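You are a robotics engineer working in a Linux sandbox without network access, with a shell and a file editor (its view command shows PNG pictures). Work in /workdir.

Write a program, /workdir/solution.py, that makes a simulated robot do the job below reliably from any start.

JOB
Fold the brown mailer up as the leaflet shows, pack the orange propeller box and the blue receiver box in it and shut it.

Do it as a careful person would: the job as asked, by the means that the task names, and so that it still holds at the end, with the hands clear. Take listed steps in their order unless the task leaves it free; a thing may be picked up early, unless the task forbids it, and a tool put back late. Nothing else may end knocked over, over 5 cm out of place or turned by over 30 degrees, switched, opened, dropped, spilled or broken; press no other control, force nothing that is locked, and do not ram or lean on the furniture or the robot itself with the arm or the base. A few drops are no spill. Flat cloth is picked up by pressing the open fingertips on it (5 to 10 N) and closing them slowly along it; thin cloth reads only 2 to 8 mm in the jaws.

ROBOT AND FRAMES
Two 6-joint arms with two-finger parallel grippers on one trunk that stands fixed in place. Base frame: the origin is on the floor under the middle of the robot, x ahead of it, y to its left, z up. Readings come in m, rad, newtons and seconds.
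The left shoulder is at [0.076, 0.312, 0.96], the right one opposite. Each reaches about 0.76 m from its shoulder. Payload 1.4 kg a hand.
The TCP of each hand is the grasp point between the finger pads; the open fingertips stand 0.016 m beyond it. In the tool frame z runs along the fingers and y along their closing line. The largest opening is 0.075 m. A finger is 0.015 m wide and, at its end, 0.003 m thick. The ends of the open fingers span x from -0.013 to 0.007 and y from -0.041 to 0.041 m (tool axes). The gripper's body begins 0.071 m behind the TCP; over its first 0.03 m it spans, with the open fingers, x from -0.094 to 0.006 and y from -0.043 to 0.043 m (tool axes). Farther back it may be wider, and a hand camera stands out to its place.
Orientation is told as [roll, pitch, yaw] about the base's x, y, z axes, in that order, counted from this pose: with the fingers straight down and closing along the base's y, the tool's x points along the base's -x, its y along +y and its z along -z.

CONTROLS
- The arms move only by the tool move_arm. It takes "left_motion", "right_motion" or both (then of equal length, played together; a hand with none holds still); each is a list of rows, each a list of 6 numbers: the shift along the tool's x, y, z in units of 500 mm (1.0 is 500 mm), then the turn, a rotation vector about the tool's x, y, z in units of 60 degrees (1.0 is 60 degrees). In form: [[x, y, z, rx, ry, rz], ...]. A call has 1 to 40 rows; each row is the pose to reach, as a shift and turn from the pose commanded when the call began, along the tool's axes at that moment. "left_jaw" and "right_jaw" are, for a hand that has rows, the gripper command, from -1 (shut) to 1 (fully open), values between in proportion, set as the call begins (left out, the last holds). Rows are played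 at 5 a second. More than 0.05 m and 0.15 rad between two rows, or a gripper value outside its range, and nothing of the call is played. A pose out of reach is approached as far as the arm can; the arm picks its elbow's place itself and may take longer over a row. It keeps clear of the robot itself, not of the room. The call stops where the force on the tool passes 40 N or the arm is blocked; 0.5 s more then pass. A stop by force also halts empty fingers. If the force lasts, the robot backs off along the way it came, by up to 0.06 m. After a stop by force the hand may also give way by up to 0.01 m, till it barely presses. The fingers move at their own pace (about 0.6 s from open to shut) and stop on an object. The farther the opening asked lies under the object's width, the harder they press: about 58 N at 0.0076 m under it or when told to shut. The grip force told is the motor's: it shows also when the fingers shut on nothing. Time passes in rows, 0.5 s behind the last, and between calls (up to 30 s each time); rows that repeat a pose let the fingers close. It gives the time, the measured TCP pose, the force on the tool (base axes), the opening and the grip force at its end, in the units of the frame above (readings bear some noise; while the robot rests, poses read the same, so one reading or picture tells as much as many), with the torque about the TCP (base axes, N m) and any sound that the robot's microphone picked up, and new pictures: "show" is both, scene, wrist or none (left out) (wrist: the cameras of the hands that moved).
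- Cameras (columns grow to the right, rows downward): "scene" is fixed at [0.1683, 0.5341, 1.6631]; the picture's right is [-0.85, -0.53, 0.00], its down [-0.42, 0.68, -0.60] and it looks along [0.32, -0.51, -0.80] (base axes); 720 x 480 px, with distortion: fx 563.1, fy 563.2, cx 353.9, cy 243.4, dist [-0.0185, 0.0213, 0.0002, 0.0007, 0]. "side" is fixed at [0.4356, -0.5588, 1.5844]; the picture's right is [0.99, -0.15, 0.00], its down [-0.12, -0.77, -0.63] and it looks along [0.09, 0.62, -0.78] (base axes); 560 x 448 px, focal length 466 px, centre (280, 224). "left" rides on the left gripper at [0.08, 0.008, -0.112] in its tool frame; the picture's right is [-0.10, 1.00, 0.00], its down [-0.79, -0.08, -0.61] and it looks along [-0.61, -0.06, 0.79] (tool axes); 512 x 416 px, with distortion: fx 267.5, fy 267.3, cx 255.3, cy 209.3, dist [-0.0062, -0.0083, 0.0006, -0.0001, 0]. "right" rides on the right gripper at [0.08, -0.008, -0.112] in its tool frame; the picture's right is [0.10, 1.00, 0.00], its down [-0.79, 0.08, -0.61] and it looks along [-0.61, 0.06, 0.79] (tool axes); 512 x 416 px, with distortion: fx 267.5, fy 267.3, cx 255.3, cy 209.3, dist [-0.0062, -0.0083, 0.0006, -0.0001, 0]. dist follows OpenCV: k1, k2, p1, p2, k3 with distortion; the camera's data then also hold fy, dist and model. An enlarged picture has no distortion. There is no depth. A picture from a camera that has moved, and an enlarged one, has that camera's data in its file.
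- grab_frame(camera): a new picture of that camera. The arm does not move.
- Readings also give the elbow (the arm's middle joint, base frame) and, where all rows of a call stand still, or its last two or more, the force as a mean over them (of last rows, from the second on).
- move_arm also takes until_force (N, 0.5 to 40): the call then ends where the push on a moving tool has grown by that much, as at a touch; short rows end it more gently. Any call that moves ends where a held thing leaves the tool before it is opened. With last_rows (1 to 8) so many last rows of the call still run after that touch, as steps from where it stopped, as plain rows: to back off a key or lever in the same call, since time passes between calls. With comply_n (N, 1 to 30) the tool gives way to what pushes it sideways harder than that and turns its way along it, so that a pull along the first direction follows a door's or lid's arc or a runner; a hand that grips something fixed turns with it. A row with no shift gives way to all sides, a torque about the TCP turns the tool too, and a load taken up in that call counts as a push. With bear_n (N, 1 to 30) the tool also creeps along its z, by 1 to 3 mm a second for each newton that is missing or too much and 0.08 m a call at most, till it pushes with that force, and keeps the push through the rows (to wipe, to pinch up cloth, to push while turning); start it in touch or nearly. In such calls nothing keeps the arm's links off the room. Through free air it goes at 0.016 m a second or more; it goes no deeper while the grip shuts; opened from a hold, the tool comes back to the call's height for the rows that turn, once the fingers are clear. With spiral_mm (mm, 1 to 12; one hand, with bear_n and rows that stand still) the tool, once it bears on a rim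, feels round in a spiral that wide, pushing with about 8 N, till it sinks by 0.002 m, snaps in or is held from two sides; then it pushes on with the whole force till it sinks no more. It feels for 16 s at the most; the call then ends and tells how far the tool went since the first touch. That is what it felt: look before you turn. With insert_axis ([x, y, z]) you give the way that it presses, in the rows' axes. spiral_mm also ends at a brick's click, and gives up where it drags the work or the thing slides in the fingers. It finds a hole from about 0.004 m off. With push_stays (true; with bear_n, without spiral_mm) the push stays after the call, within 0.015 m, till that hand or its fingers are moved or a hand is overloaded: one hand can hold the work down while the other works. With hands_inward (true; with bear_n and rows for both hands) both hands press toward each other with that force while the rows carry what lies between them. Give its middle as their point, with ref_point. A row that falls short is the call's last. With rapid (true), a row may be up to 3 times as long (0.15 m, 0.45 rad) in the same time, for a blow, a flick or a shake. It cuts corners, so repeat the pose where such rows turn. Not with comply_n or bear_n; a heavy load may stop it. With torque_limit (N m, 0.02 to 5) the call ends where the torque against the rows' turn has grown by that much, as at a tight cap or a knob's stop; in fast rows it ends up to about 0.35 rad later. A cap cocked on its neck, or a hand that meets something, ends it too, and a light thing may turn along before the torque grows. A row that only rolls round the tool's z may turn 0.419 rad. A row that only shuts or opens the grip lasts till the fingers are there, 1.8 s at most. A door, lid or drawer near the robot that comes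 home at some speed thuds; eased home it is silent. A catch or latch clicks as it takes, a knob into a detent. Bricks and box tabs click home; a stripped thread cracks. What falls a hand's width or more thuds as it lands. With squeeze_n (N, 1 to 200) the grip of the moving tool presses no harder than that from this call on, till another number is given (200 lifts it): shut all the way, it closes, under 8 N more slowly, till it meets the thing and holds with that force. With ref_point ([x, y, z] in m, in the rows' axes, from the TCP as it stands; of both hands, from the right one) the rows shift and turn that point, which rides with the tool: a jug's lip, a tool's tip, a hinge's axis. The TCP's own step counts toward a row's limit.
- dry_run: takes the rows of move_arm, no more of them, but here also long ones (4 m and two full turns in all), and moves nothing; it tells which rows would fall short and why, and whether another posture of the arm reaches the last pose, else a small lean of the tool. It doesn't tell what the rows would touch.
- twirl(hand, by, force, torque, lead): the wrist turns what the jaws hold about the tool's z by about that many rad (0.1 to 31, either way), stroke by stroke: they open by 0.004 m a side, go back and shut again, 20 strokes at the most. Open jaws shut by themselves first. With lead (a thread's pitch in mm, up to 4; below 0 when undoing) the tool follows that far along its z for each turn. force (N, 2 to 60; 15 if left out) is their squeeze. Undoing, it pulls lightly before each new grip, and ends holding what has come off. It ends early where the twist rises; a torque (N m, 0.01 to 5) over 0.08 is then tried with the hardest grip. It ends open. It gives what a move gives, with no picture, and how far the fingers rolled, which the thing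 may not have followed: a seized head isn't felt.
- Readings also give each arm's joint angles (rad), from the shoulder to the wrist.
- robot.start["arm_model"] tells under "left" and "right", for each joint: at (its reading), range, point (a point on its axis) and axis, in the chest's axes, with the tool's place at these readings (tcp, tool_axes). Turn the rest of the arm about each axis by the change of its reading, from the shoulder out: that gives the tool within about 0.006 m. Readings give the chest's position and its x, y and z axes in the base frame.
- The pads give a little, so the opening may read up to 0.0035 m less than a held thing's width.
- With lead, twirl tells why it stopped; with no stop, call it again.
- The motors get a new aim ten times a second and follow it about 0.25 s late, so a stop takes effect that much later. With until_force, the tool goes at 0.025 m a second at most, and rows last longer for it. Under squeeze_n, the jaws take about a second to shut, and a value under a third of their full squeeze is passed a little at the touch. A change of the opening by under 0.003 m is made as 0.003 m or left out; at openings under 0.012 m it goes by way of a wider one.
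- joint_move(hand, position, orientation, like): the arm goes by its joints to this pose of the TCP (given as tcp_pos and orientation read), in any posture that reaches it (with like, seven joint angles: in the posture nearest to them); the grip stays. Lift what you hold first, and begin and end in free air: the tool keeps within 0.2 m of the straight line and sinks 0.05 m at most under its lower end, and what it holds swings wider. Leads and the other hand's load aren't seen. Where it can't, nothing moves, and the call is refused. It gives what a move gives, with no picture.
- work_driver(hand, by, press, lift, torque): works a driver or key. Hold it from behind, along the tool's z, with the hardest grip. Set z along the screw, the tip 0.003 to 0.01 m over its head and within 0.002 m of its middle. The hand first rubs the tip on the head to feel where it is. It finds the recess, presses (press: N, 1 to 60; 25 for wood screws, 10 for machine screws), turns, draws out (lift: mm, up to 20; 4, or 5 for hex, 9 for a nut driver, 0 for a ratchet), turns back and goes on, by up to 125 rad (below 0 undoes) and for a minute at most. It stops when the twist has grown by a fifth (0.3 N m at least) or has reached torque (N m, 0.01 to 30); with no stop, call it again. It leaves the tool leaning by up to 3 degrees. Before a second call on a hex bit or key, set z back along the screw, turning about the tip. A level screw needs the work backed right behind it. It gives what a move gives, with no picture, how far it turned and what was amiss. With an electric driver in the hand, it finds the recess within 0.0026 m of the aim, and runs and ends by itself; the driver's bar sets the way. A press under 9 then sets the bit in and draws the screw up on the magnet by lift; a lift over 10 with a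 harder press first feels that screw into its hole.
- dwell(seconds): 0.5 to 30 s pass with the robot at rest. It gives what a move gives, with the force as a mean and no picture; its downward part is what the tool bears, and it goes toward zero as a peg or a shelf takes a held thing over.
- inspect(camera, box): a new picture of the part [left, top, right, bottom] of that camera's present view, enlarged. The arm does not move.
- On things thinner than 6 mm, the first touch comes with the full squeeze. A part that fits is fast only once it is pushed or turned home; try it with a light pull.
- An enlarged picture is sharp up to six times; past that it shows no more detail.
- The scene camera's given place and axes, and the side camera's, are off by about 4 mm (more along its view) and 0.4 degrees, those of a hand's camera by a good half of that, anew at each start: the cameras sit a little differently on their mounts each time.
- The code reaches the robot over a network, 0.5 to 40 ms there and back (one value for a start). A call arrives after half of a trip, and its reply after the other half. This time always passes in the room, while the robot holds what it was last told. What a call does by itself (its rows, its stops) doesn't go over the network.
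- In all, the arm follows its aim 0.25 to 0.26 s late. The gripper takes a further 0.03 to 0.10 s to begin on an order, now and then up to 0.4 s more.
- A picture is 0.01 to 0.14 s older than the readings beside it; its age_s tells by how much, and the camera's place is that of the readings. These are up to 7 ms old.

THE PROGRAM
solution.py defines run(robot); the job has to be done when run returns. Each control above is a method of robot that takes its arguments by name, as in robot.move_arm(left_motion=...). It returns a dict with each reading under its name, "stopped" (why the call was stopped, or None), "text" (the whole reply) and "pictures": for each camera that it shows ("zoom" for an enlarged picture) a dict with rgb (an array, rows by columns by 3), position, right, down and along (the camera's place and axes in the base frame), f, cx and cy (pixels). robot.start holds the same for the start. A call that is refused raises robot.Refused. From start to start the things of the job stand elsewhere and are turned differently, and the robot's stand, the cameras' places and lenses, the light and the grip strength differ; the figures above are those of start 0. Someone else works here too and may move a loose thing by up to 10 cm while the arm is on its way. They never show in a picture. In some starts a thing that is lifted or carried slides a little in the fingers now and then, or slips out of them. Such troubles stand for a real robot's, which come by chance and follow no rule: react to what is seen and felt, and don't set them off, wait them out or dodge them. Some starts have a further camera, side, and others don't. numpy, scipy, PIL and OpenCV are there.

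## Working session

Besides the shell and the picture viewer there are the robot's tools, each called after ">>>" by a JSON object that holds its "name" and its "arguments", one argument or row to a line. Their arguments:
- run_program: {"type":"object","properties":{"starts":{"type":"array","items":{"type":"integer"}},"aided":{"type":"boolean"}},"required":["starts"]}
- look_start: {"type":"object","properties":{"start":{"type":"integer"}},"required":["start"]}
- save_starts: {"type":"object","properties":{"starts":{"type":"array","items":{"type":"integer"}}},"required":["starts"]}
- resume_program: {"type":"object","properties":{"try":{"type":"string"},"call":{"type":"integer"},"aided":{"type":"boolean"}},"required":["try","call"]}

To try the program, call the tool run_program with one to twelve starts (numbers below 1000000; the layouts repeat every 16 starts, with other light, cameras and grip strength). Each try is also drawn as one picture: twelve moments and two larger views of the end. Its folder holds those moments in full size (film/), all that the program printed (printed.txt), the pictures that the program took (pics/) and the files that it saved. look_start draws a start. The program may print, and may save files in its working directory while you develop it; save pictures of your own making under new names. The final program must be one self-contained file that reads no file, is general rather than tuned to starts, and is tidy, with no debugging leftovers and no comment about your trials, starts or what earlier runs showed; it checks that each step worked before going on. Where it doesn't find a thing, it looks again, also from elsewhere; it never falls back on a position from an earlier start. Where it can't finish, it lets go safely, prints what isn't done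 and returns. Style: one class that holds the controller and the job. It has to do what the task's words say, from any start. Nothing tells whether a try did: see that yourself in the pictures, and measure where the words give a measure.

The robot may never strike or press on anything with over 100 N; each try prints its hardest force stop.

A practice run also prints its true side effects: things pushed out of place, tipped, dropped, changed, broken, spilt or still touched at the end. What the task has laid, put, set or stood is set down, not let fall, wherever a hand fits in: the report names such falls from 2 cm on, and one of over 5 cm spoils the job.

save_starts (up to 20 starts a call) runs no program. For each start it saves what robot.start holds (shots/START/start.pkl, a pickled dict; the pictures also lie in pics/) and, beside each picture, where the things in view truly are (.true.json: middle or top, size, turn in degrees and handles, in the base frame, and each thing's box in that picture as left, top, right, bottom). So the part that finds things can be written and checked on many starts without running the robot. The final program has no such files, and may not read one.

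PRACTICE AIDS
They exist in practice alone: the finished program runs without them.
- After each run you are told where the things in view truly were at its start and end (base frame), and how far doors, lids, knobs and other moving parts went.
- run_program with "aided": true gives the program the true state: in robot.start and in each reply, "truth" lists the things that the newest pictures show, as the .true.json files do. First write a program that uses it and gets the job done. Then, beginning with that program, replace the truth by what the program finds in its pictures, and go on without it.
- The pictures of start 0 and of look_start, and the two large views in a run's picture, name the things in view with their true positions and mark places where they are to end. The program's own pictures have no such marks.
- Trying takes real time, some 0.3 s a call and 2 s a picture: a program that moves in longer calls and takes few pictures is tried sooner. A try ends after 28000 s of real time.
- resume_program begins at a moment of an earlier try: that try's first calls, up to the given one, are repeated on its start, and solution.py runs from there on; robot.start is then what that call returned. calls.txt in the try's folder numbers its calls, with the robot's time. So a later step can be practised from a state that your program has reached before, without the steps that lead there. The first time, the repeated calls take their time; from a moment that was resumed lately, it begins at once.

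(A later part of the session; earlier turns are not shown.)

>>> {"name": "run_program", "arguments": {
  "starts": [108,109,110,111,112,113,114,115]
}}

```text
start 108: the program ran to its end; ended at 1354 s after 717 calls; force stops 0; side effects: none; picture: runs/099_start108/film.png
truly, at the start (base frame, m): brown mailer middle [0.35, 0.031, 0.741], turned -78.0 degrees; orange propeller box middle [0.374, 0.308, 0.748], turned 120.0 degrees; brown mailer inside top [0.353, 0.031, 0.742], turned -78.0 degrees; blue receiver box middle [0.541, -0.143, 0.748], turned -100.0 degrees; quadcopter motor middle [0.284, -0.42, 0.754], turned 30.0 degrees; quadcopter motor middle [0.284, -0.485, 0.754], turned -50.0 degrees; yellow flight battery middle [0.359, -0.415, 0.75], turned -78.0 degrees; orange propeller middle [0.439, -0.415, 0.768], turned -95.0 degrees; scrap tray middle [0.419, 0.495, 0.755], turned -90.0 degrees; blue propeller middle [0.494, -0.415, 0.768], turned -92.0 degrees; arm middle [0.356, 0.705, 0.763], turned -140.0 degrees; white aerial middle [0.549, -0.415, 0.79], turned -90.0 degrees; long peg board middle [0.494, -0.415, 0.755], turned -90.0 degrees; gold thumb nut middle [0.409, 0.696, 0.768], turned -90.0 degrees; quadcopter frame middle [0.419, -0.656, 0.76], turned -90.0 degrees; top deck middle [0.409, 0.75, 0.766], turned -90.0 degrees
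truly, at the end (base frame, m): brown mailer middle [0.415, -0.027, 0.741], turned -92.0 degrees; orange propeller box middle [0.444, -0.03, 0.75], turned 88.0 degrees; brown mailer inside top [0.419, -0.027, 0.742], turned -92.0 degrees; blue receiver box middle [0.402, -0.023, 0.75], turned -92.0 degrees; quadcopter motor middle [0.284, -0.42, 0.754], turned 30.0 degrees; yellow flight battery middle [0.359, -0.415, 0.75], turned -78.0 degrees; orange propeller middle [0.439, -0.415, 0.768], turned -95.0 degrees; blue propeller middle [0.494, -0.415, 0.768], turned -92.0 degrees; scrap tray middle [0.419, 0.495, 0.755], turned -90.0 degrees; long peg board middle [0.494, -0.415, 0.755], turned -90.0 degrees; brown mailer right wall top middle [0.411, -0.111, 0.798], turned to 88.2 degrees (shut 90.0, open 0.0); white aerial middle [0.549, -0.415, 0.79], turned -90.0 degrees; brown mailer right outer wall middle [0.411, -0.113, 0.77], turned to 89.5 degrees (shut 90.0, open 0.0); brown mailer right inner wall middle [0.411, -0.108, 0.77], turned to 91.1 degrees (shut 90.0, open 0.0); brown mailer right lid wing middle [0.411, -0.104, 0.775], turned to 90.6 degrees (shut 90.0, open 0.0); brown mailer left wall top middle [0.418, 0.057, 0.798], turned to 93.8 degrees (shut 90.0, open 0.0)
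truly, parts that move: brown mailer left inner wall turns from 90 (shut) to 0 (open) degrees: -0 at the start, -0 to 107 on the way, 85.4 at the end; brown mailer left wall top turns from 90 (shut) to 0 (open) degrees: -0 at the start, -0 to 95.7 on the way, 93.8 at the end; brown mailer left outer wall turns from 90 (shut) to 0 (open) degrees: -0 at the start, -0.2 to 92.1 on the way, 89.5 at the end; brown mailer right inner wall turns from 90 (shut) to 0 (open) degrees: -0 at the start, -0 to 107.3 on the way, 91.1 at the end; brown mailer left back ear turns from 90 (shut) to 0 (open) degrees: 0 at the start, -21 to 142.6 on the way, 89.5 at the end; brown mailer left lid wing turns from 90 (shut) to 0 (open) degrees: 0 at the start, 0 to 153.8 on the way, 91.3 at the end; brown mailer left front ear turns from 90 (shut) to 0 (open) degrees: -0 at the start, -14.8 to 146.3 on the way, 89.4 at the end; brown mailer back wall turns from 90 (shut) to 0 (open) degrees: -0 at the start, -0.3 to 149.7 on the way, 91.1 at the end

start 109: the program ran to its end; ended at 1475 s after 781 calls; force stops 0; side effects: none; picture: runs/099_start109/film.png
truly, at the start (base frame, m): brown mailer middle [0.464, -0.135, 0.741], turned -177.0 degrees; orange propeller box middle [0.356, 0.14, 0.748], turned -14.0 degrees; brown mailer inside top [0.464, -0.139, 0.742], turned -177.0 degrees; blue receiver box middle [0.31, -0.366, 0.748], turned 97.0 degrees; brown mailer right lid wing middle [0.373, -0.298, 0.741], turned to 0.0 degrees (shut 90.0, open 0.0); brown mailer right back ear middle [0.362, -0.217, 0.741], turned to 0.0 degrees (shut 90.0, open 0.0); brown mailer lid middle [0.471, -0.292, 0.741], turned to -0.0 degrees (shut 90.0, open 0.0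); brown mailer back wall middle [0.468, -0.214, 0.741], turned to -0.0 degrees (shut 90.0, open 0.0); brown mailer tuck flap middle [0.475, -0.368, 0.741], turned to -0.0 degrees (shut 90.0, open 0.0); brown mailer right outer wall middle [0.349, -0.14, 0.741], turned to -0.0 degrees (shut 90.0, open 0.0); brown mailer right wall top middle [0.319, -0.142, 0.741], turned to -0.0 degrees (shut 90.0, open 0.0); brown mailer right inner wall middle [0.289, -0.143, 0.741], turned to -0.0 degrees (shut 90.0, open 0.0); brown mailer right front ear middle [0.355, -0.062, 0.741], turned to -0.0 degrees (shut 90.0, open 0.0); brown mailer left lid wing middle [0.57, -0.289, 0.741], turned to 0.0 degrees (shut 90.0, open 0.0); brown mailer left back ear middle [0.573, -0.207, 0.741], turned to 0.0 degrees (shut 90.0, open 0.0); brown mailer front wall middle [0.46, -0.056, 0.741], turned to 0.0 degrees (shut 90.0, open 0.0)
truly, at the end (base frame, m): brown mailer middle [0.42, -0.075, 0.741], turned -92.0 degrees; orange propeller box middle [0.449, -0.076, 0.75], turned -92.0 degrees; blue receiver box middle [0.407, -0.072, 0.75], turned 88.0 degrees; scrap tray middle [0.419, 0.345, 0.755], turned -90.0 degrees; brown mailer right wall top middle [0.417, -0.159, 0.798], turned to 88.5 degrees (shut 90.0, open 0.0); brown mailer right outer wall middle [0.417, -0.161, 0.77], turned to 89.5 degrees (shut 90.0, open 0.0); brown mailer right inner wall middle [0.417, -0.156, 0.77], turned to 90.8 degrees (shut 90.0, open 0.0); brown mailer right lid wing middle [0.418, -0.152, 0.775], turned to 91.5 degrees (shut 90.0, open 0.0); arm middle [0.356, 0.555, 0.763], turned -140.0 degrees; gold thumb nut middle [0.409, 0.546, 0.768], turned -90.0 degrees; quadcopter motor middle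 [0.284, -0.57, 0.754], turned 30.0 degrees; yellow flight battery middle [0.359, -0.565, 0.75], turned -78.0 degrees; brown mailer front wall middle [0.369, -0.073, 0.769], turned to 89.4 degrees (shut 90.0, open 0.0); brown mailer tuck flap middle [0.371, -0.073, 0.768], turned to 88.1 degrees (shut 90.0, open 0.0); brown mailer lid middle [0.42, -0.075, 0.796], turned to 91.5 degrees (shut 90.0, open 0.0); orange propeller middle [0.439, -0.565, 0.768], turned -95.0 degrees
truly, parts that move: brown mailer right lid wing turns from 90 (shut) to 0 (open) degrees: 0 at the start, 0 to 154.1 on the way, 91.5 at the end; brown mailer right back ear turns from 90 (shut) to 0 (open) degrees: 0 at the start, -19.5 to 146.4 on the way, 89.4 at the end; brown mailer lid turns from 90 (shut) to 0 (open) degrees: -0 at the start, -58.7 to 91.5 on the way, 91.5 at the end; brown mailer back wall turns from 90 (shut) to 0 (open) degrees: -0 at the start, -0.2 to 149.1 on the way, 90.9 at the end; brown mailer tuck flap turns from 90 (shut) to 0 (open) degrees: -0 at the start, -0 to 118.9 on the way, 88.1 at the end; brown mailer right outer wall turns from 90 (shut) to 0 (open) degrees: -0 at the start, -0.2 to 92 on the way, 89.5 at the end; brown mailer right wall top turns from 90 (shut) to 0 (open) degrees: -0 at the start, -0.1 to 103.4 on the way, 88.5 at the end; brown mailer right inner wall turns from 90 (shut) to 0 (open) degrees: -0 at the start, -0.6 to 106.5 on the way, 90.8 at the end

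start 110: the program ran to its end; ended at 1474 s after 784 calls; force stops 1, the hardest at 40 N; side effects: none; picture: runs/099_start110/film.png
truly, at the start (base frame, m): brown mailer middle [0.47, -0.167, 0.741], turned -105.0 degrees; orange propeller box middle [0.652, 0.103, 0.748], turned 27.0 degrees; brown mailer inside top [0.474, -0.168, 0.742], turned -105.0 degrees; blue receiver box middle [0.472, -0.34, 0.75], turned 26.0 degrees; quadcopter motor middle [0.384, -0.57, 0.754], turned 30.0 degrees; quadcopter motor middle [0.384, -0.635, 0.754], turned -50.0 degrees; yellow flight battery middle [0.459, -0.565, 0.75], turned -78.0 degrees; arm middle [0.456, 0.555, 0.763], turned -140.0 degrees; scrap tray middle [0.519, 0.345, 0.755], turned -90.0 degrees; orange propeller middle [0.539, -0.565, 0.768], turned -95.0 degrees; gold thumb nut middle [0.509, 0.546, 0.768], turned -90.0 degrees; top deck middle [0.509, 0.6, 0.766], turned -90.0 degrees; brown mailer right inner wall middle [0.426, -0.336, 0.741], turned to -0.0 degrees (shut 90.0, open 0.0); arm middle [0.456, 0.645, 0.763], turned 140.0 degrees; carbon bottom plate middle [0.509, 0.6, 0.754], turned -90.0 degrees; blue propeller middle [0.594, -0.565, 0.768], turned -92.0 degrees
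truly, at the end (base frame, m): brown mailer middle [0.406, -0.071, 0.741], turned -91.0 degrees; orange propeller box middle [0.437, -0.072, 0.75], turned -91.0 degrees; blue receiver box middle [0.384, -0.073, 0.75], turned 91.0 degrees; brown mailer right wall top middle [0.405, -0.154, 0.798], turned to 89.7 degrees (shut 90.0, open 0.0); brown mailer right front ear middle [0.376, -0.154, 0.768], turned to 89.4 degrees (shut 90.0, open 0.0); brown mailer right outer wall middle [0.405, -0.157, 0.77], turned to 89.5 degrees (shut 90.0, open 0.0); brown mailer right inner wall middle [0.405, -0.151, 0.77], turned to 89.5 degrees (shut 90.0, open 0.0); brown mailer right lid wing middle [0.405, -0.147, 0.775], turned to 92.5 degrees (shut 90.0, open 0.0); scrap tray middle [0.519, 0.345, 0.755], turned -90.0 degrees; arm middle [0.456, 0.555, 0.763], turned -140.0 degrees; quadcopter motor middle [0.384, -0.57, 0.754], turned 30.0 degrees; brown mailer front wall middle [0.355, -0.07, 0.769], turned to 89.4 degrees (shut 90.0, open 0.0); brown mailer lid middle [0.406, -0.071, 0.796], turned to 91.5 degrees (shut 90.0, open 0.0); brown mailer tuck flap middle [0.357, -0.07, 0.768], turned to 88.1 degrees (shut 90.0, open 0.0); yellow flight battery middle [0.459, -0.565, 0.75], turned -78.0 degrees; gold thumb nut middle [0.509, 0.546, 0.768], turned -90.0 degrees
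truly, parts that move: brown mailer right inner wall turns from 90 (shut) to 0 (open) degrees: -0 at the start, -0.3 to 107.8 on the way, 89.5 at the end; brown mailer right front ear turns from 90 (shut) to 0 (open) degrees: -0 at the start, -18 to 147.1 on the way, 89.4 at the end; brown mailer right wall top turns from 90 (shut) to 0 (open) degrees: 0 at the start, -2 to 103.7 on the way, 89.7 at the end; brown mailer right outer wall turns from 90 (shut) to 0 (open) degrees: -0 at the start, -0.4 to 92.1 on the way, 89.5 at the end; brown mailer front wall turns from 90 (shut) to 0 (open) degrees: -0 at the start, -0 to 146 on the way, 89.4 at the end; brown mailer right back ear turns from 90 (shut) to 0 (open) degrees: 0.5 at the start, -20.4 to 145.1 on the way, 89.4 at the end; brown mailer back wall turns from 90 (shut) to 0 (open) degrees: 0 at the start, -0.7 to 149.5 on the way, 90.9 at the end; brown mailer left inner wall turns from 90 (shut) to 0 (open) degrees: 0 at the start, -0.3 to 108.1 on the way, 87 at the end

start 111: the program ran to its end; ended at 1414 s after 758 calls; force stops 1, the hardest at 40 N; side effects: none; picture: runs/099_start111/film.png
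truly, at the start (base frame, m): brown mailer middle [0.451, 0.067, 0.741], turned -89.0 degrees; orange propeller box middle [0.656, 0.296, 0.748], turned -115.0 degrees; brown mailer inside top [0.455, 0.067, 0.742], turned -89.0 degrees; blue receiver box middle [0.52, -0.239, 0.748], turned 134.0 degrees; quadcopter motor middle [0.384, -0.47, 0.754], turned 30.0 degrees; quadcopter motor middle [0.384, -0.535, 0.754], turned -50.0 degrees; arm middle [0.456, 0.655, 0.763], turned -140.0 degrees; yellow flight battery middle [0.459, -0.465, 0.75], turned -78.0 degrees; gold thumb nut middle [0.509, 0.646, 0.768], turned -90.0 degrees; scrap tray middle [0.519, 0.445, 0.755], turned -90.0 degrees; top deck middle [0.509, 0.7, 0.766], turned -90.0 degrees; arm middle [0.456, 0.745, 0.763], turned 140.0 degrees; orange propeller middle [0.539, -0.465, 0.768], turned -95.0 degrees; carbon bottom plate middle [0.509, 0.7, 0.754], turned -90.0 degrees; gold thumb nut middle [0.509, 0.754, 0.768], turned -90.0 degrees; arm middle [0.562, 0.655, 0.763], turned -40.0 degrees
truly, at the end (base frame, m): brown mailer middle [0.404, -0.024, 0.741], turned -91.0 degrees; orange propeller box middle [0.434, -0.025, 0.75], turned -91.0 degrees; quadcopter motor middle [0.384, -0.47, 0.754], turned 30.0 degrees; yellow flight battery middle [0.459, -0.465, 0.75], turned -78.0 degrees; brown mailer right wall top middle [0.403, -0.108, 0.798], turned to 89.4 degrees (shut 90.0, open 0.0); brown mailer right front ear middle [0.373, -0.107, 0.768], turned to 89.4 degrees (shut 90.0, open 0.0); quadcopter motor middle [0.384, -0.535, 0.754], turned -50.0 degrees; brown mailer right outer wall middle [0.402, -0.11, 0.77], turned to 89.5 degrees (shut 90.0, open 0.0); brown mailer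 right inner wall middle [0.403, -0.105, 0.77], turned to 89.9 degrees (shut 90.0, open 0.0); brown mailer right lid wing middle [0.403, -0.102, 0.775], turned to 89.5 degrees (shut 90.0, open 0.0); scrap tray middle [0.519, 0.445, 0.755], turned -90.0 degrees; brown mailer left wall top middle [0.405, 0.06, 0.798], turned to 86.7 degrees (shut 90.0, open 0.0); orange propeller middle [0.539, -0.465, 0.768], turned -95.0 degrees; brown mailer left front ear middle [0.376, 0.06, 0.768], turned to 89.4 degrees (shut 90.0, open 0.0); brown mailer left outer wall middle [0.405, 0.062, 0.77], turned to 89.5 degrees (shut 90.0, open 0.0); brown mailer left inner wall middle [0.405, 0.057, 0.771], turned to 92.6 degrees (shut 90.0, open 0.0)
truly, parts that move: brown mailer left inner wall turns from 90 (shut) to 0 (open) degrees: -0 at the start, -0.2 to 109.2 on the way, 92.6 at the end; brown mailer left front ear turns from 90 (shut) to 0 (open) degrees: -0 at the start, -14.9 to 149.6 on the way, 89.4 at the end; brown mailer left wall top turns from 90 (shut) to 0 (open) degrees: -0 at the start, -0.3 to 95.2 on the way, 86.7 at the end; brown mailer left outer wall turns from 90 (shut) to 0 (open) degrees: -0 at the start, -0.2 to 92.4 on the way, 89.5 at the end; brown mailer front wall turns from 90 (shut) to 0 (open) degrees: 0 at the start, 0 to 145.2 on the way, 89.4 at the end; brown mailer right inner wall turns from 90 (shut) to 0 (open) degrees: -0 at the start, -0.3 to 109.6 on the way, 89.9 at the end; brown mailer left back ear turns from 90 (shut) to 0 (open) degrees: 0 at the start, -20.1 to 142.7 on the way, 89.5 at the end; brown mailer left lid wing turns from 90 (shut) to 0 (open) degrees: 0 at the start, 0 to 155.6 on the way, 92.4 at the end

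start 112: the program ran to its end; ended at 1457 s after 803 calls; force stops 0; side effects: none; picture: runs/099_start112/film.png
truly, at the start (base frame, m): brown mailer middle [0.483, 0.06, 0.741], turned -116.0 degrees; orange propeller box middle [0.571, 0.349, 0.748], turned -163.0 degrees; brown mailer inside top [0.487, 0.058, 0.742], turned -116.0 degrees; blue receiver box middle [0.527, -0.27, 0.748], turned 140.0 degrees; brown mailer right inner wall middle [0.406, -0.098, 0.741], turned to -0.0 degrees (shut 90.0, open 0.0); brown mailer right wall top middle [0.419, -0.071, 0.741], turned to -0.0 degrees (shut 90.0, open 0.0); brown mailer right front ear middle [0.367, -0.001, 0.741], turned to -0.0 degrees (shut 90.0, open 0.0); brown mailer right outer wall middle [0.433, -0.043, 0.741], turned to -0.0 degrees (shut 90.0, open 0.0); brown mailer right back ear middle [0.507, -0.069, 0.741], turned to 0.0 degrees (shut 90.0, open 0.0); brown mailer front wall middle [0.412, 0.095, 0.741], turned to 0.0 degrees (shut 90.0, open 0.0); brown mailer right lid wing middle [0.583, -0.099, 0.741], turned to 0.0 degrees (shut 90.0, open 0.0); brown mailer back wall middle [0.555, 0.025, 0.741], turned to -0.0 degrees (shut 90.0, open 0.0); quadcopter motor middle [0.434, -0.42, 0.754], turned 30.0 degrees; arm middle [0.506, 0.705, 0.763], turned -140.0 degrees; brown mailer lid middle [0.625, -0.01, 0.741], turned to -0.0 degrees (shut 90.0, open 0.0); brown mailer left front ear middle [0.46, 0.189, 0.741], turned to -0.0 degrees (shut 90.0, open 0.0)
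truly, at the end (base frame, m): brown mailer middle [0.393, -0.023, 0.741], turned -91.0 degrees; orange propeller box middle [0.423, -0.029, 0.75], turned 88.0 degrees; brown mailer inside top [0.397, -0.024, 0.742], turned -91.0 degrees; blue receiver box middle [0.379, -0.028, 0.75], turned 91.0 degrees; quadcopter motor middle [0.434, -0.42, 0.754], turned 30.0 degrees; quadcopter motor middle [0.434, -0.485, 0.754], turned -50.0 degrees; brown mailer right wall top middle [0.391, -0.107, 0.798], turned to 87.6 degrees (shut 90.0, open 0.0); brown mailer right outer wall middle [0.39, -0.109, 0.77], turned to 89.5 degrees (shut 90.0, open 0.0); brown mailer right inner wall middle [0.391, -0.104, 0.77], turned to 91.6 degrees (shut 90.0, open 0.0); brown mailer right lid wing middle [0.391, -0.101, 0.775], turned to 89.9 degrees (shut 90.0, open 0.0); yellow flight battery middle [0.509, -0.415, 0.75], turned -78.0 degrees; brown mailer left wall top middle [0.395, 0.06, 0.798], turned to 92.1 degrees (shut 90.0, open 0.0); brown mailer left front ear middle [0.366, 0.061, 0.768], turned to 89.4 degrees (shut 90.0, open 0.0); brown mailer left outer wall middle [0.395, 0.063, 0.77], turned to 89.5 degrees (shut 90.0, open 0.0); brown mailer left inner wall middle [0.395, 0.057, 0.77], turned to 87.2 degrees (shut 90.0, open 0.0); brown mailer left lid wing middle [0.395, 0.053, 0.775], turned to 92.0 degrees (shut 90.0, open 0.0)
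truly, parts that move: brown mailer right inner wall turns from 90 (shut) to 0 (open) degrees: -0 at the start, -0.5 to 108 on the way, 91.6 at the end; brown mailer right wall top turns from 90 (shut) to 0 (open) degrees: -0 at the start, -0.3 to 103.5 on the way, 87.6 at the end; brown mailer right front ear turns from 90 (shut) to 0 (open) degrees: -0 at the start, -14.2 to 148.7 on the way, 89.4 at the end; brown mailer right outer wall turns from 90 (shut) to 0 (open) degrees: -0 at the start, -0.3 to 92 on the way, 89.5 at the end; brown mailer right back ear turns from 90 (shut) to 0 (open) degrees: 0 at the start, -18.3 to 142.8 on the way, 89.4 at the end; brown mailer front wall turns from 90 (shut) to 0 (open) degrees: 0 at the start, 0 to 144.9 on the way, 89.4 at the end; brown mailer right lid wing turns from 90 (shut) to 0 (open) degrees: 0 at the start, 0 to 151.6 on the way, 89.9 at the end; brown mailer back wall turns from 90 (shut) to 0 (open) degrees: -0 at the start, -0.2 to 148.7 on the way, 90.9 at the end

start 113: the program ran to its end; ended at 1229 s after 638 calls; force stops 0; side effects: none; picture: runs/099_start113/film.png
truly, at the start (base frame, m): brown mailer middle [0.324, -0.042, 0.741], turned -89.0 degrees; orange propeller box middle [0.477, 0.256, 0.748], turned -166.0 degrees; brown mailer inside top [0.328, -0.042, 0.742], turned -89.0 degrees; blue receiver box middle [0.359, -0.35, 0.748], turned -15.0 degrees; brown mailer left wall top middle [0.321, 0.103, 0.741], turned to -0.0 degrees (shut 90.0, open 0.0); brown mailer left inner wall middle [0.32, 0.133, 0.741], turned to -0.0 degrees (shut 90.0, open 0.0); brown mailer left outer wall middle [0.321, 0.072, 0.741], turned to -0.0 degrees (shut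 90.0, open 0.0); brown mailer left front ear middle [0.244, 0.062, 0.741], turned to -0.0 degrees (shut 90.0, open 0.0); brown mailer left back ear middle [0.399, 0.065, 0.741], turned to 0.0 degrees (shut 90.0, open 0.0); brown mailer right inner wall middle [0.328, -0.217, 0.741], turned to -0.0 degrees (shut 90.0, open 0.0); brown mailer right wall top middle [0.327, -0.187, 0.741], turned to -0.0 degrees (shut 90.0, open 0.0); brown mailer right outer wall middle [0.327, -0.157, 0.741], turned to -0.0 degrees (shut 90.0, open 0.0); brown mailer front wall middle [0.245, -0.044, 0.741], turned to 0.0 degrees (shut 90.0, open 0.0); brown mailer right front ear middle [0.249, -0.149, 0.741], turned to -0.0 degrees (shut 90.0, open 0.0); brown mailer left lid wing middle [0.481, 0.06, 0.741], turned to 0.0 degrees (shut 90.0, open 0.0); brown mailer back wall middle [0.404, -0.04, 0.741], turned to -0.0 degrees (shut 90.0, open 0.0)
truly, at the end (base frame, m): brown mailer middle [0.41, -0.03, 0.741], turned -92.0 degrees; orange propeller box middle [0.49, 0.295, 0.748], turned 180.0 degrees; quadcopter motor middle [0.284, -0.47, 0.754], turned 30.0 degrees; yellow flight battery middle [0.359, -0.465, 0.75], turned -78.0 degrees; scrap tray middle [0.419, 0.445, 0.755], turned -90.0 degrees; orange propeller middle [0.439, -0.465, 0.768], turned -95.0 degrees; quadcopter motor middle [0.284, -0.535, 0.754], turned -50.0 degrees; brown mailer right wall top middle [0.407, -0.114, 0.798], turned to 87.8 degrees (shut 90.0, open 0.0); brown mailer right front ear middle [0.378, -0.113, 0.768], turned to 89.4 degrees (shut 90.0, open 0.0); blue propeller middle [0.494, -0.465, 0.768], turned -92.0 degrees; brown mailer right outer wall middle [0.407, -0.116, 0.77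], turned to 89.5 degrees (shut 90.0, open 0.0); brown mailer right inner wall middle [0.407, -0.111, 0.77], turned to 91.4 degrees (shut 90.0, open 0.0); brown mailer right lid wing middle [0.407, -0.107, 0.775], turned to 93.7 degrees (shut 90.0, open 0.0); long peg board middle [0.494, -0.465, 0.755], turned -90.0 degrees; white aerial middle [0.549, -0.465, 0.79], turned -90.0 degrees; brown mailer left wall top middle [0.413, 0.053, 0.798], turned to 92.6 degrees (shut 90.0, open 0.0)
truly, parts that move: brown mailer left wall top turns from 90 (shut) to 0 (open) degrees: -0 at the start, -1.8 to 94.2 on the way, 92.6 at the end; brown mailer left inner wall turns from 90 (shut) to 0 (open) degrees: -0 at the start, -0 to 106.7 on the way, 86.7 at the end; brown mailer left outer wall turns from 90 (shut) to 0 (open) degrees: -0 at the start, -0.2 to 92.3 on the way, 89.5 at the end; brown mailer left front ear turns from 90 (shut) to 0 (open) degrees: -0 at the start, -22.2 to 146.1 on the way, 89.4 at the end; brown mailer left back ear turns from 90 (shut) to 0 (open) degrees: 0 at the start, -21 to 144.6 on the way, 89.4 at the end; brown mailer right inner wall turns from 90 (shut) to 0 (open) degrees: -0 at the start, -0.3 to 108.8 on the way, 91.4 at the end; brown mailer right wall top turns from 90 (shut) to 0 (open) degrees: -0 at the start, -0.9 to 103.8 on the way, 87.8 at the end; brown mailer right outer wall turns from 90 (shut) to 0 (open) degrees: -0 at the start, -0.2 to 92.6 on the way, 89.5 at the end

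start 114: the program ran to its end; ended at 1356 s after 726 calls; force stops 0; side effects: none; picture: runs/099_start114/film.png
truly, at the start (base frame, m): brown mailer middle [0.392, -0.06, 0.741], turned -84.0 degrees; orange propeller box middle [0.579, 0.179, 0.748], turned 143.0 degrees; brown mailer inside top [0.396, -0.06, 0.742], turned -84.0 degrees; blue receiver box middle [0.53, -0.328, 0.748], turned -75.0 degrees; arm middle [0.406, 0.555, 0.763], turned -140.0 degrees; scrap tray middle [0.469, 0.345, 0.755], turned -90.0 degrees; quadcopter motor middle [0.334, -0.57, 0.754], turned 30.0 degrees; top deck middle [0.459, 0.6, 0.766], turned -90.0 degrees; carbon bottom plate middle [0.459, 0.6, 0.754], turned -90.0 degrees; arm middle [0.406, 0.645, 0.763], turned 140.0 degrees; quadcopter motor middle [0.334, -0.635, 0.754], turned -50.0 degrees; yellow flight battery middle [0.409, -0.565, 0.75], turned -78.0 degrees; arm middle [0.512, 0.556, 0.763], turned -40.0 degrees; gold thumb nut middle [0.459, 0.654, 0.768], turned -90.0 degrees; orange propeller middle [0.489, -0.565, 0.768], turned -95.0 degrees; brown mailer left inner wall middle [0.373, 0.114, 0.741], turned to -0.0 degrees (shut 90.0, open 0.0)
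truly, at the end (base frame, m): brown mailer middle [0.412, -0.071, 0.741], turned -93.0 degrees; orange propeller box middle [0.442, -0.073, 0.75], turned 88.0 degrees; brown mailer inside top [0.416, -0.071, 0.742], turned -93.0 degrees; blue receiver box middle [0.4, -0.068, 0.75], turned -92.0 degrees; brown mailer right wall top middle [0.409, -0.154, 0.798], turned to 88.9 degrees (shut 90.0, open 0.0); scrap tray middle [0.469, 0.345, 0.755], turned -90.0 degrees; brown mailer right outer wall middle [0.409, -0.157, 0.77], turned to 89.5 degrees (shut 90.0, open 0.0); brown mailer right inner wall middle [0.409, -0.152, 0.77], turned to 90.3 degrees (shut 90.0, open 0.0); brown mailer right lid wing middle [0.409, -0.147, 0.775], turned to 93.2 degrees (shut 90.0, open 0.0); arm middle [0.406, 0.555, 0.763], turned -140.0 degrees; quadcopter motor middle [0.334, -0.57, 0.754], turned 30.0 degrees; gold thumb nut middle [0.459, 0.546, 0.768], turned -90.0 degrees; brown mailer lid middle [0.412, -0.071, 0.796], turned to 91.2 degrees (shut 90.0, open 0.0); brown mailer front wall middle [0.361, -0.068, 0.769], turned to 89.3 degrees (shut 90.0, open 0.0); brown mailer tuck flap middle [0.363, -0.069, 0.768], turned to 88.3 degrees (shut 90.0, open 0.0); yellow flight battery middle [0.409, -0.565, 0.75], turned -78.0 degrees
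truly, parts that move: brown mailer left inner wall turns from 90 (shut) to 0 (open) degrees: -0 at the start, -0.6 to 107.6 on the way, 90.8 at the end; brown mailer right inner wall turns from 90 (shut) to 0 (open) degrees: -0 at the start, -0.3 to 106.6 on the way, 90.3 at the end; brown mailer right front ear turns from 90 (shut) to 0 (open) degrees: -0 at the start, -11.6 to 151.2 on the way, 89.4 at the end; brown mailer right wall top turns from 90 (shut) to 0 (open) degrees: -0 at the start, -0.2 to 103.6 on the way, 88.9 at the end; brown mailer right outer wall turns from 90 (shut) to 0 (open) degrees: -0 at the start, -0.2 to 93.6 on the way, 89.5 at the end; brown mailer right back ear turns from 90 (shut) to 0 (open) degrees: 0 at the start, -21.9 to 144.7 on the way, 89.4 at the end; brown mailer left wall top turns from 90 (shut) to 0 (open) degrees: -0 at the start, -0.2 to 91.2 on the way, 88.5 at the end; brown mailer front wall turns from 90 (shut) to 0 (open) degrees: 0 at the start, 0 to 143.6 on the way, 89.3 at the end

start 115: the program ran to its end; ended at 1356 s after 735 calls; force stops 0; side effects: none; picture: runs/099_start115/film.png
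truly, at the start (base frame, m): brown mailer middle [0.299, 0.006, 0.741], turned -110.0 degrees; orange propeller box middle [0.519, 0.227, 0.748], turned 118.0 degrees; brown mailer inside top [0.302, 0.005, 0.742], turned -110.0 degrees; blue receiver box middle [0.32, -0.282, 0.748], turned 29.0 degrees; scrap tray middle [0.369, 0.495, 0.755], turned -90.0 degrees; brown mailer right back ear middle [0.336, -0.12, 0.741], turned to 0.0 degrees (shut 90.0, open 0.0); brown mailer right outer wall middle [0.26, -0.102, 0.741], turned to -0.0 degrees (shut 90.0, open 0.0); brown mailer right wall top middle [0.25, -0.131, 0.741], turned to -0.0 degrees (shut 90.0, open 0.0); brown mailer right inner wall middle [0.24, -0.159, 0.741], turned to -0.0 degrees (shut 90.0, open 0.0); brown mailer back wall middle [0.374, -0.021, 0.741], turned to -0.0 degrees (shut 90.0, open 0.0); brown mailer right lid wing middle [0.415, -0.14, 0.741], turned to 0.0 degrees (shut 90.0, open 0.0); brown mailer right front ear middle [0.19, -0.067, 0.741], turned to -0.0 degrees (shut 90.0, open 0.0); gold thumb nut middle [0.359, 0.696, 0.768], turned -90.0 degrees; brown mailer lid middle [0.447, -0.047, 0.741], turned to -0.0 degrees (shut 90.0, open 0.0); arm middle [0.306, 0.705, 0.763], turned -140.0 degrees; brown mailer front wall middle [0.224, 0.033, 0.741], turned to 0.0 degrees (shut 90.0, open 0.0)
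truly, at the end (base frame, m): brown mailer middle [0.403, -0.024, 0.741], turned -92.0 degrees; blue receiver box middle [0.389, -0.022, 0.75], turned 88.0 degrees; yellow flight battery middle [0.309, -0.415, 0.75], turned -78.0 degrees; orange propeller middle [0.389, -0.415, 0.768], turned -95.0 degrees; quadcopter motor middle [0.234, -0.42, 0.754], turned 30.0 degrees; blue propeller middle [0.444, -0.415, 0.768], turned -92.0 degrees; quadcopter motor middle [0.234, -0.485, 0.754], turned -50.0 degrees; scrap tray middle [0.369, 0.495, 0.755], turned -90.0 degrees; long peg board middle [0.444, -0.415, 0.755], turned -90.0 degrees; white aerial middle [0.499, -0.415, 0.79], turned -90.0 degrees; brown mailer right wall top middle [0.399, -0.108, 0.798], turned to 89.9 degrees (shut 90.0, open 0.0); brown mailer right front ear middle [0.37, -0.107, 0.768], turned to 89.4 degrees (shut 90.0, open 0.0); brown mailer right outer wall middle [0.399, -0.11, 0.77], turned to 89.5 degrees (shut 90.0, open 0.0); brown mailer right lid wing middle [0.399, -0.102, 0.775], turned to 89.0 degrees (shut 90.0, open 0.0); brown mailer right inner wall middle [0.399, -0.105, 0.77], turned to 89.3 degrees (shut 90.0, open 0.0); brown mailer left wall top middle [0.406, 0.059, 0.798], turned to 88.7 degrees (shut 90.0, open 0.0)
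truly, parts that move: brown mailer right back ear turns from 90 (shut) to 0 (open) degrees: 0 at the start, -19.3 to 138.4 on the way, 89.4 at the end; brown mailer right outer wall turns from 90 (shut) to 0 (open) degrees: -0 at the start, -0.3 to 91 on the way, 89.5 at the end; brown mailer right wall top turns from 90 (shut) to 0 (open) degrees: -0 at the start, -1 to 103.7 on the way, 89.9 at the end; brown mailer right inner wall turns from 90 (shut) to 0 (open) degrees: -0 at the start, -0.5 to 106.1 on the way, 89.3 at the end; brown mailer back wall turns from 90 (shut) to 0 (open) degrees: -0 at the start, -0.2 to 149 on the way, 91 at the end; brown mailer right lid wing turns from 90 (shut) to 0 (open) degrees: 0 at the start, 0 to 146.6 on the way, 89 at the end; brown mailer right front ear turns from 90 (shut) to 0 (open) degrees: -0 at the start, -12.8 to 150.8 on the way, 89.4 at the end; brown mailer lid turns from 90 (shut) to 0 (open) degrees: -0 at the start, -59.9 to 91.4 on the way, 91.4 at the end
```

```bash
cd /workdir; for s in 108 109 110 111 112 113 114 115; do echo "== $s"; cat runs/099_start$s/printed.txt; done; ls runs/099_start113 runs/099_start113/film; ls runs/099_start113/pics | wc -l; grep -n "def colour_of" -A40 src/b_card.py; grep -n "def make_view" -A30 src/b_card.py
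```

```text
== 108
== 109
== 110
== 111
== 112
== 113
== 114
== 115
runs/099_start113:
calls.txt
film
film.png
pics
printed.txt
solution.py

runs/099_start113/film:
00_0s.png
01_39s.png
02_97s.png
03_141s.png
04_191s.png
05_274s.png
06_441s.png
07_613s.png
08_763s.png
09_897s.png
10_1063s.png
11_1229s.png
352
129:def colour_of(thing, view):
130-    """How much each pixel has the colour of the mailer, the mat or a box, from -1 to 1. The blue box is bluer than the mat,
131-    and the orange one redder than card, which is itself redder in the shade."""
132-    red_over_green, green_over_blue = view.warmth / 2 - view.green, view.warmth / 2 + view.green
133-    mat = np.minimum((-view.warmth - 0.15) / 0.08, (0.03 - green_over_blue) / 0.05)
134-    margins = {'mailer': [view.warmth / 0.25],
135-               'mat': [mat],
136-               'blue': [(np.median(np.append(green_over_blue[mat > 0], -0.17)) - green_over_blue - 0.125) / 0.08],
137-               'orange': [(red_over_green - np.interp(np.exp(view.light), [90, 145], [0.46, 0.22])) / 0.08,
138-                          (green_over_blue - 0.4) / 0.12]}
139-    return np.clip(np.min(margins[thing], 0), -1, 1)
140-
141-
142-def finger_apex(image, guess):
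143-    """The topmost point of the dark finger near a pixel."""
144-    left, top = np.round(guess).astype(int) - 20
145-    patch = cv2.resize(image[top:top + 44, left:left + 41], None, fx=4, fy=4, interpolation=cv2.INTER_CUBIC)
146-    labels = cv2.connectedComponents(np.uint8(patch < np.percentile(patch, [3, 55]).mean()))[1]
147-    rows, columns = np.nonzero(labels == np.bincount(labels[labels > 0]).argmax())
148-    end = rows < rows.min() + 16
149-    return np.array([columns[end].mean() - 1.5, rows.min() - 2]) / 4 + [left, top]
150-
151-
152-def draw(view, sheet, pose, fold):
153-    """The outlines of a folded sheet in a view: their corners' pixels, and for the pieces between them the middle, the
154-    outward direction and a weight, which is zero where no edge would show."""
155-    frames = pose @ np.array(list(panel_frames(fold, sheet).values()))
156-    turns, places = frames[:, :3, :3], frames[:, :3, 3]
157-    eyes = np.einsum('fji,fj->fi', turns, view.pose[:3, 3] - places)
158-    facing = np.sign(eyes[:, 2])
159-    points = sheet.points + np.outer(facing[sheet.panel], [0, 0, CARD / 2])
160-    points = np.einsum('nij,nj->ni', turns[sheet.panel], points) + places[sheet.panel]
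161-    local = ((points + points[sheet.following]) / 2 - places[:, None]) @ turns
162-    behind, pieces = np.nonzero(local[..., 2] * facing[:, None] < -CARD)
163-    eye, end = eyes[behind], local[behind, pieces]
164-    hits = np.clip(eye[:, :2] + (end - eye)[:, :2] * eye[:, 2:] / (eye - end)[:, 2:] + 300.5, 0, 599).astype(int)
165-    shown = sheet.cut | sheet.hinged & (np.abs([fold[name] for name in sheet.parents]) > 35)[sheet.panel]
166-    shown[pieces[sheet.chart[hits[:, 1], hits[:, 0]] == behind]] = False
167-    corners = project(view, points)
168-    way, middles = corners[sheet.following] - corners, (corners[sheet.following] + corners) / 2
169-    length = np.hypot(*way.T) + 1e-6
73:def make_view(picture):
74-    """A picture without distortion as logarithmic brightness and hues, with its lens and its camera's given pose."""
75-    focal, centre = np.array([picture['f'], picture.get('fy', picture['f'])]), np.array([picture['cx'], picture['cy']])
76-    lens = np.array([[focal[0], 0, centre[0]], [0, focal[1], centre[1]], [0, 0, 1]])
77-    maps = cv2.initUndistortRectifyMap(lens, np.array(picture.get('dist', [0.0] * 5), float), None, lens,
78-                                       picture['rgb'].shape[1::-1], cv2.CV_32FC1)
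79-    rgb = cv2.remap(picture['rgb'].astype(np.float32), *maps, cv2.INTER_LINEAR, borderMode=cv2.BORDER_REPLICATE)
80-    red, green, blue = np.log(cv2.GaussianBlur(rgb, (0, 0), 0.7) + 12).transpose(2, 0, 1)
81-    pose = shift(*np.array(picture['position']) * 1000 - [0, 0, TABLE_HEIGHT])
82-    pose[:3, :3] = Rotation.from_matrix(np.c_[picture['right'], picture['down'], picture['along']]).as_matrix()
83-    return SimpleNamespace(focal=focal, centre=centre, given=pose, pose=pose, free=np.ones(red.shape, np.float32),
84-                           light=(red + green + blue) / 3, warmth=red - blue - 0.05, green=green - (red + blue) / 2)
85-
86-
87-def project(view, points):
88-    local = (np.asarray(points, float) - view.pose[:3, 3]) @ view.pose[:3, :3]
89-    return local[..., :2] / np.maximum(local[..., 2:], 20) * view.focal + view.centre
90-
91-
92-def on_table(view, pixels, height=0.0):
93-    """Where the rays through the pixels meet a level plane."""
94-    rays = np.insert((pixels - view.centre) / view.focal, 2, 1, -1) @ view.pose[:3, :3].T
95-    return view.pose[:3, 3] + rays * (height - view.pose[2, 3]) / np.minimum(rays[..., 2:], -1e-3)
96-
97-
98-def sample(image, pixels):
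99-    grid = pixels.astype(np.float32).reshape(-1, pixels.shape[-2], 2)
100-    return cv2.remap(image, grid, None, cv2.INTER_LINEAR).reshape(pixels.shape[:-1])
101-
102-
103-def plan(views, feature, height=0.0):
```

View /workdir/runs/099_start113/film.png

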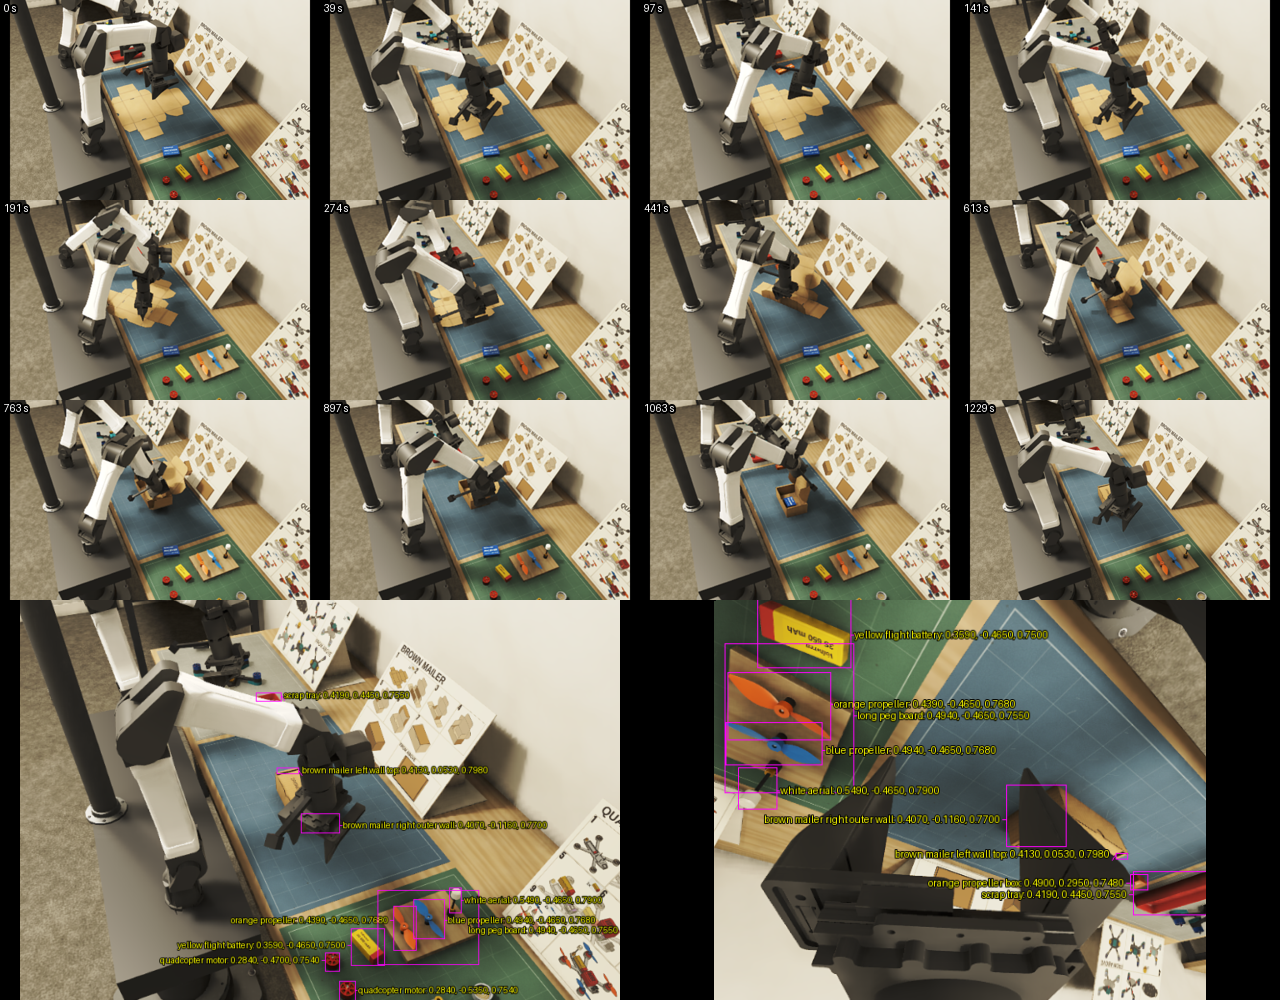

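```bash
cd /workdir && cat rp.py; cat pics.py; grep -n "" runs/099_start113/calls.txt | sed -n '455,520p' | cut -c1-150
```

```text
exec(open('off.py').read())
from util import loadpic,sheet as csheet
import time,json
def looks(run): return sorted(glob.glob(f'runs/{run}*/look_*.pkl'),key=lambda f:(f.split('/')[1],int(f.split('_')[-1][:-4])))
def load(f,ids=None):
    d=pickle.load(open(f,'rb')); j=object.__new__(Dev); j.__dict__.update(d['state']); j.robot=SimpleNamespace(truth=d['truth'],n=0); views=[]
    for k,v in enumerate(d['views']):
        if ids: p=loadpic(glob.glob(f.rsplit('/',1)[0]+f'/pics/{ids+k:03d}_*.png')[0])
        else: p={**v.pic,'rgb':cv2.imdecode(v.pic['rgb'],1)}
        w=j.mask_arms(v.camera,make_view(p)); w.rgb=p['rgb']; views.append(w)
    return j,views,d['stray']
def errs(j,pose,fold,lim=3.5):
    M,f=j.true_state(); D=inv(M)@pose
    return D[:2,3],round(heading(D[:,0])),{n.replace('left ','L').replace('right ','R'):(round(fold[n]),round(f[n])) for n in f if abs(fold[n]-f[n])>lim}
def show(views,pose,fold,sheet=BLANK,px=700,path='v/a.png'):
    ims=[]
    for v in views:
        im=(v.rgb*(.55+.45*v.free[...,None])).astype(np.uint8); c,m,o,w=draw(v,sheet,pose,fold)
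        for i in np.nonzero(w>0)[0]: cv2.line(im,*[tuple((c[k]*16).astype(int).tolist()) for k in (i,sheet.following[i])],(255,0,0),1,cv2.LINE_AA,4)
        ims.append(cv2.resize(im,None,fx=px/max(im.shape),fy=px/max(im.shape),interpolation=cv2.INTER_AREA))
    csheet(ims,min(len(ims),1400//px),path)
import sys
from util import *
d=glob.glob(f'runs/{sys.argv[1]}*')[0]
sel=[glob.glob(f'{d}/pics/{int(n):03d}_*.png')[0] for n in sys.argv[4:]]
px=int(sys.argv[3])
ims=[Image.open(f).convert('RGB') for f in sel]; ims=[np.array(i.resize((px,int(px*i.height/i.width)),Image.LANCZOS)) for i in ims]
sheet(ims,int(sys.argv[2]),'v/a.png')
455:455 894.7 s move_arm
456:456 894.7 s grab_frame
457:457 894.8 s grab_frame
458:458 897.2 s move_arm
459:459 897.2 s grab_frame
460:460 897.2 s grab_frame
461:461 902.1 s move_arm
462:462 902.1 s grab_frame
463:463 902.2 s grab_frame
464:464 902.2 s grab_frame
465:465 902.3 s grab_frame
466:466 905.7 s move_arm
467:467 909.9 s move_arm
468:468 910.0 s grab_frame
469:469 914.5 s move_arm
470:470 916.9 s move_arm
471:471 925.4 s move_arm
472:472 928.4 s move_arm
473:473 930.3 s move_arm
474:474 931.6 s move_arm
475:475 933.1 s move_arm
476:476 936.8 s move_arm
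477:477 936.8 s grab_frame
478:478 936.9 s grab_frame
479:479 941.6 s move_arm
480:480 946.6 s move_arm
481:481 948.4 s move_arm
482:482 950.5 s move_arm
483:483 956.7 s move_arm
484:484 958.4 s move_arm
485:485 959.7 s move_arm
486:486 964.6 s move_arm
487:487 964.6 s grab_frame
488:488 964.7 s grab_frame
489:489 967.2 s move_arm
490:490 972.5 s move_arm
491:491 975.0 s move_arm
492:492 977.3 s move_arm
493:493 979.9 s move_arm
494:494 980.6 s move_arm
495:495 981.3 s move_arm
496:496 982.0 s move_arm
497:497 982.8 s move_arm
498:498 983.5 s move_arm
499:499 984.2 s move_arm
500:500 985.0 s move_arm
501:501 985.7 s move_arm
502:502 986.4 s move_arm
503:503 987.2 s move_arm
504:504 987.2 s grab_frame
505:505 987.2 s inspect
506:506 987.3 s inspect
507:507 992.9 s move_arm
508:508 998.6 s move_arm
509:509 1007.2 s dwell
510:510 1010.9 s move_arm
511:511 1012.5 s move_arm
512:512 1013.8 s move_arm
513:513 1019.2 s move_arm
514:514 1019.3 s grab_frame
515:515 1019.3 s grab_frame
516:516 1019.4 s inspect
517:517 1023.4 s move_arm
518:518 1027.6 s move_arm
519:519 1029.3 s move_arm
520:520 1031.6 s move_arm
```

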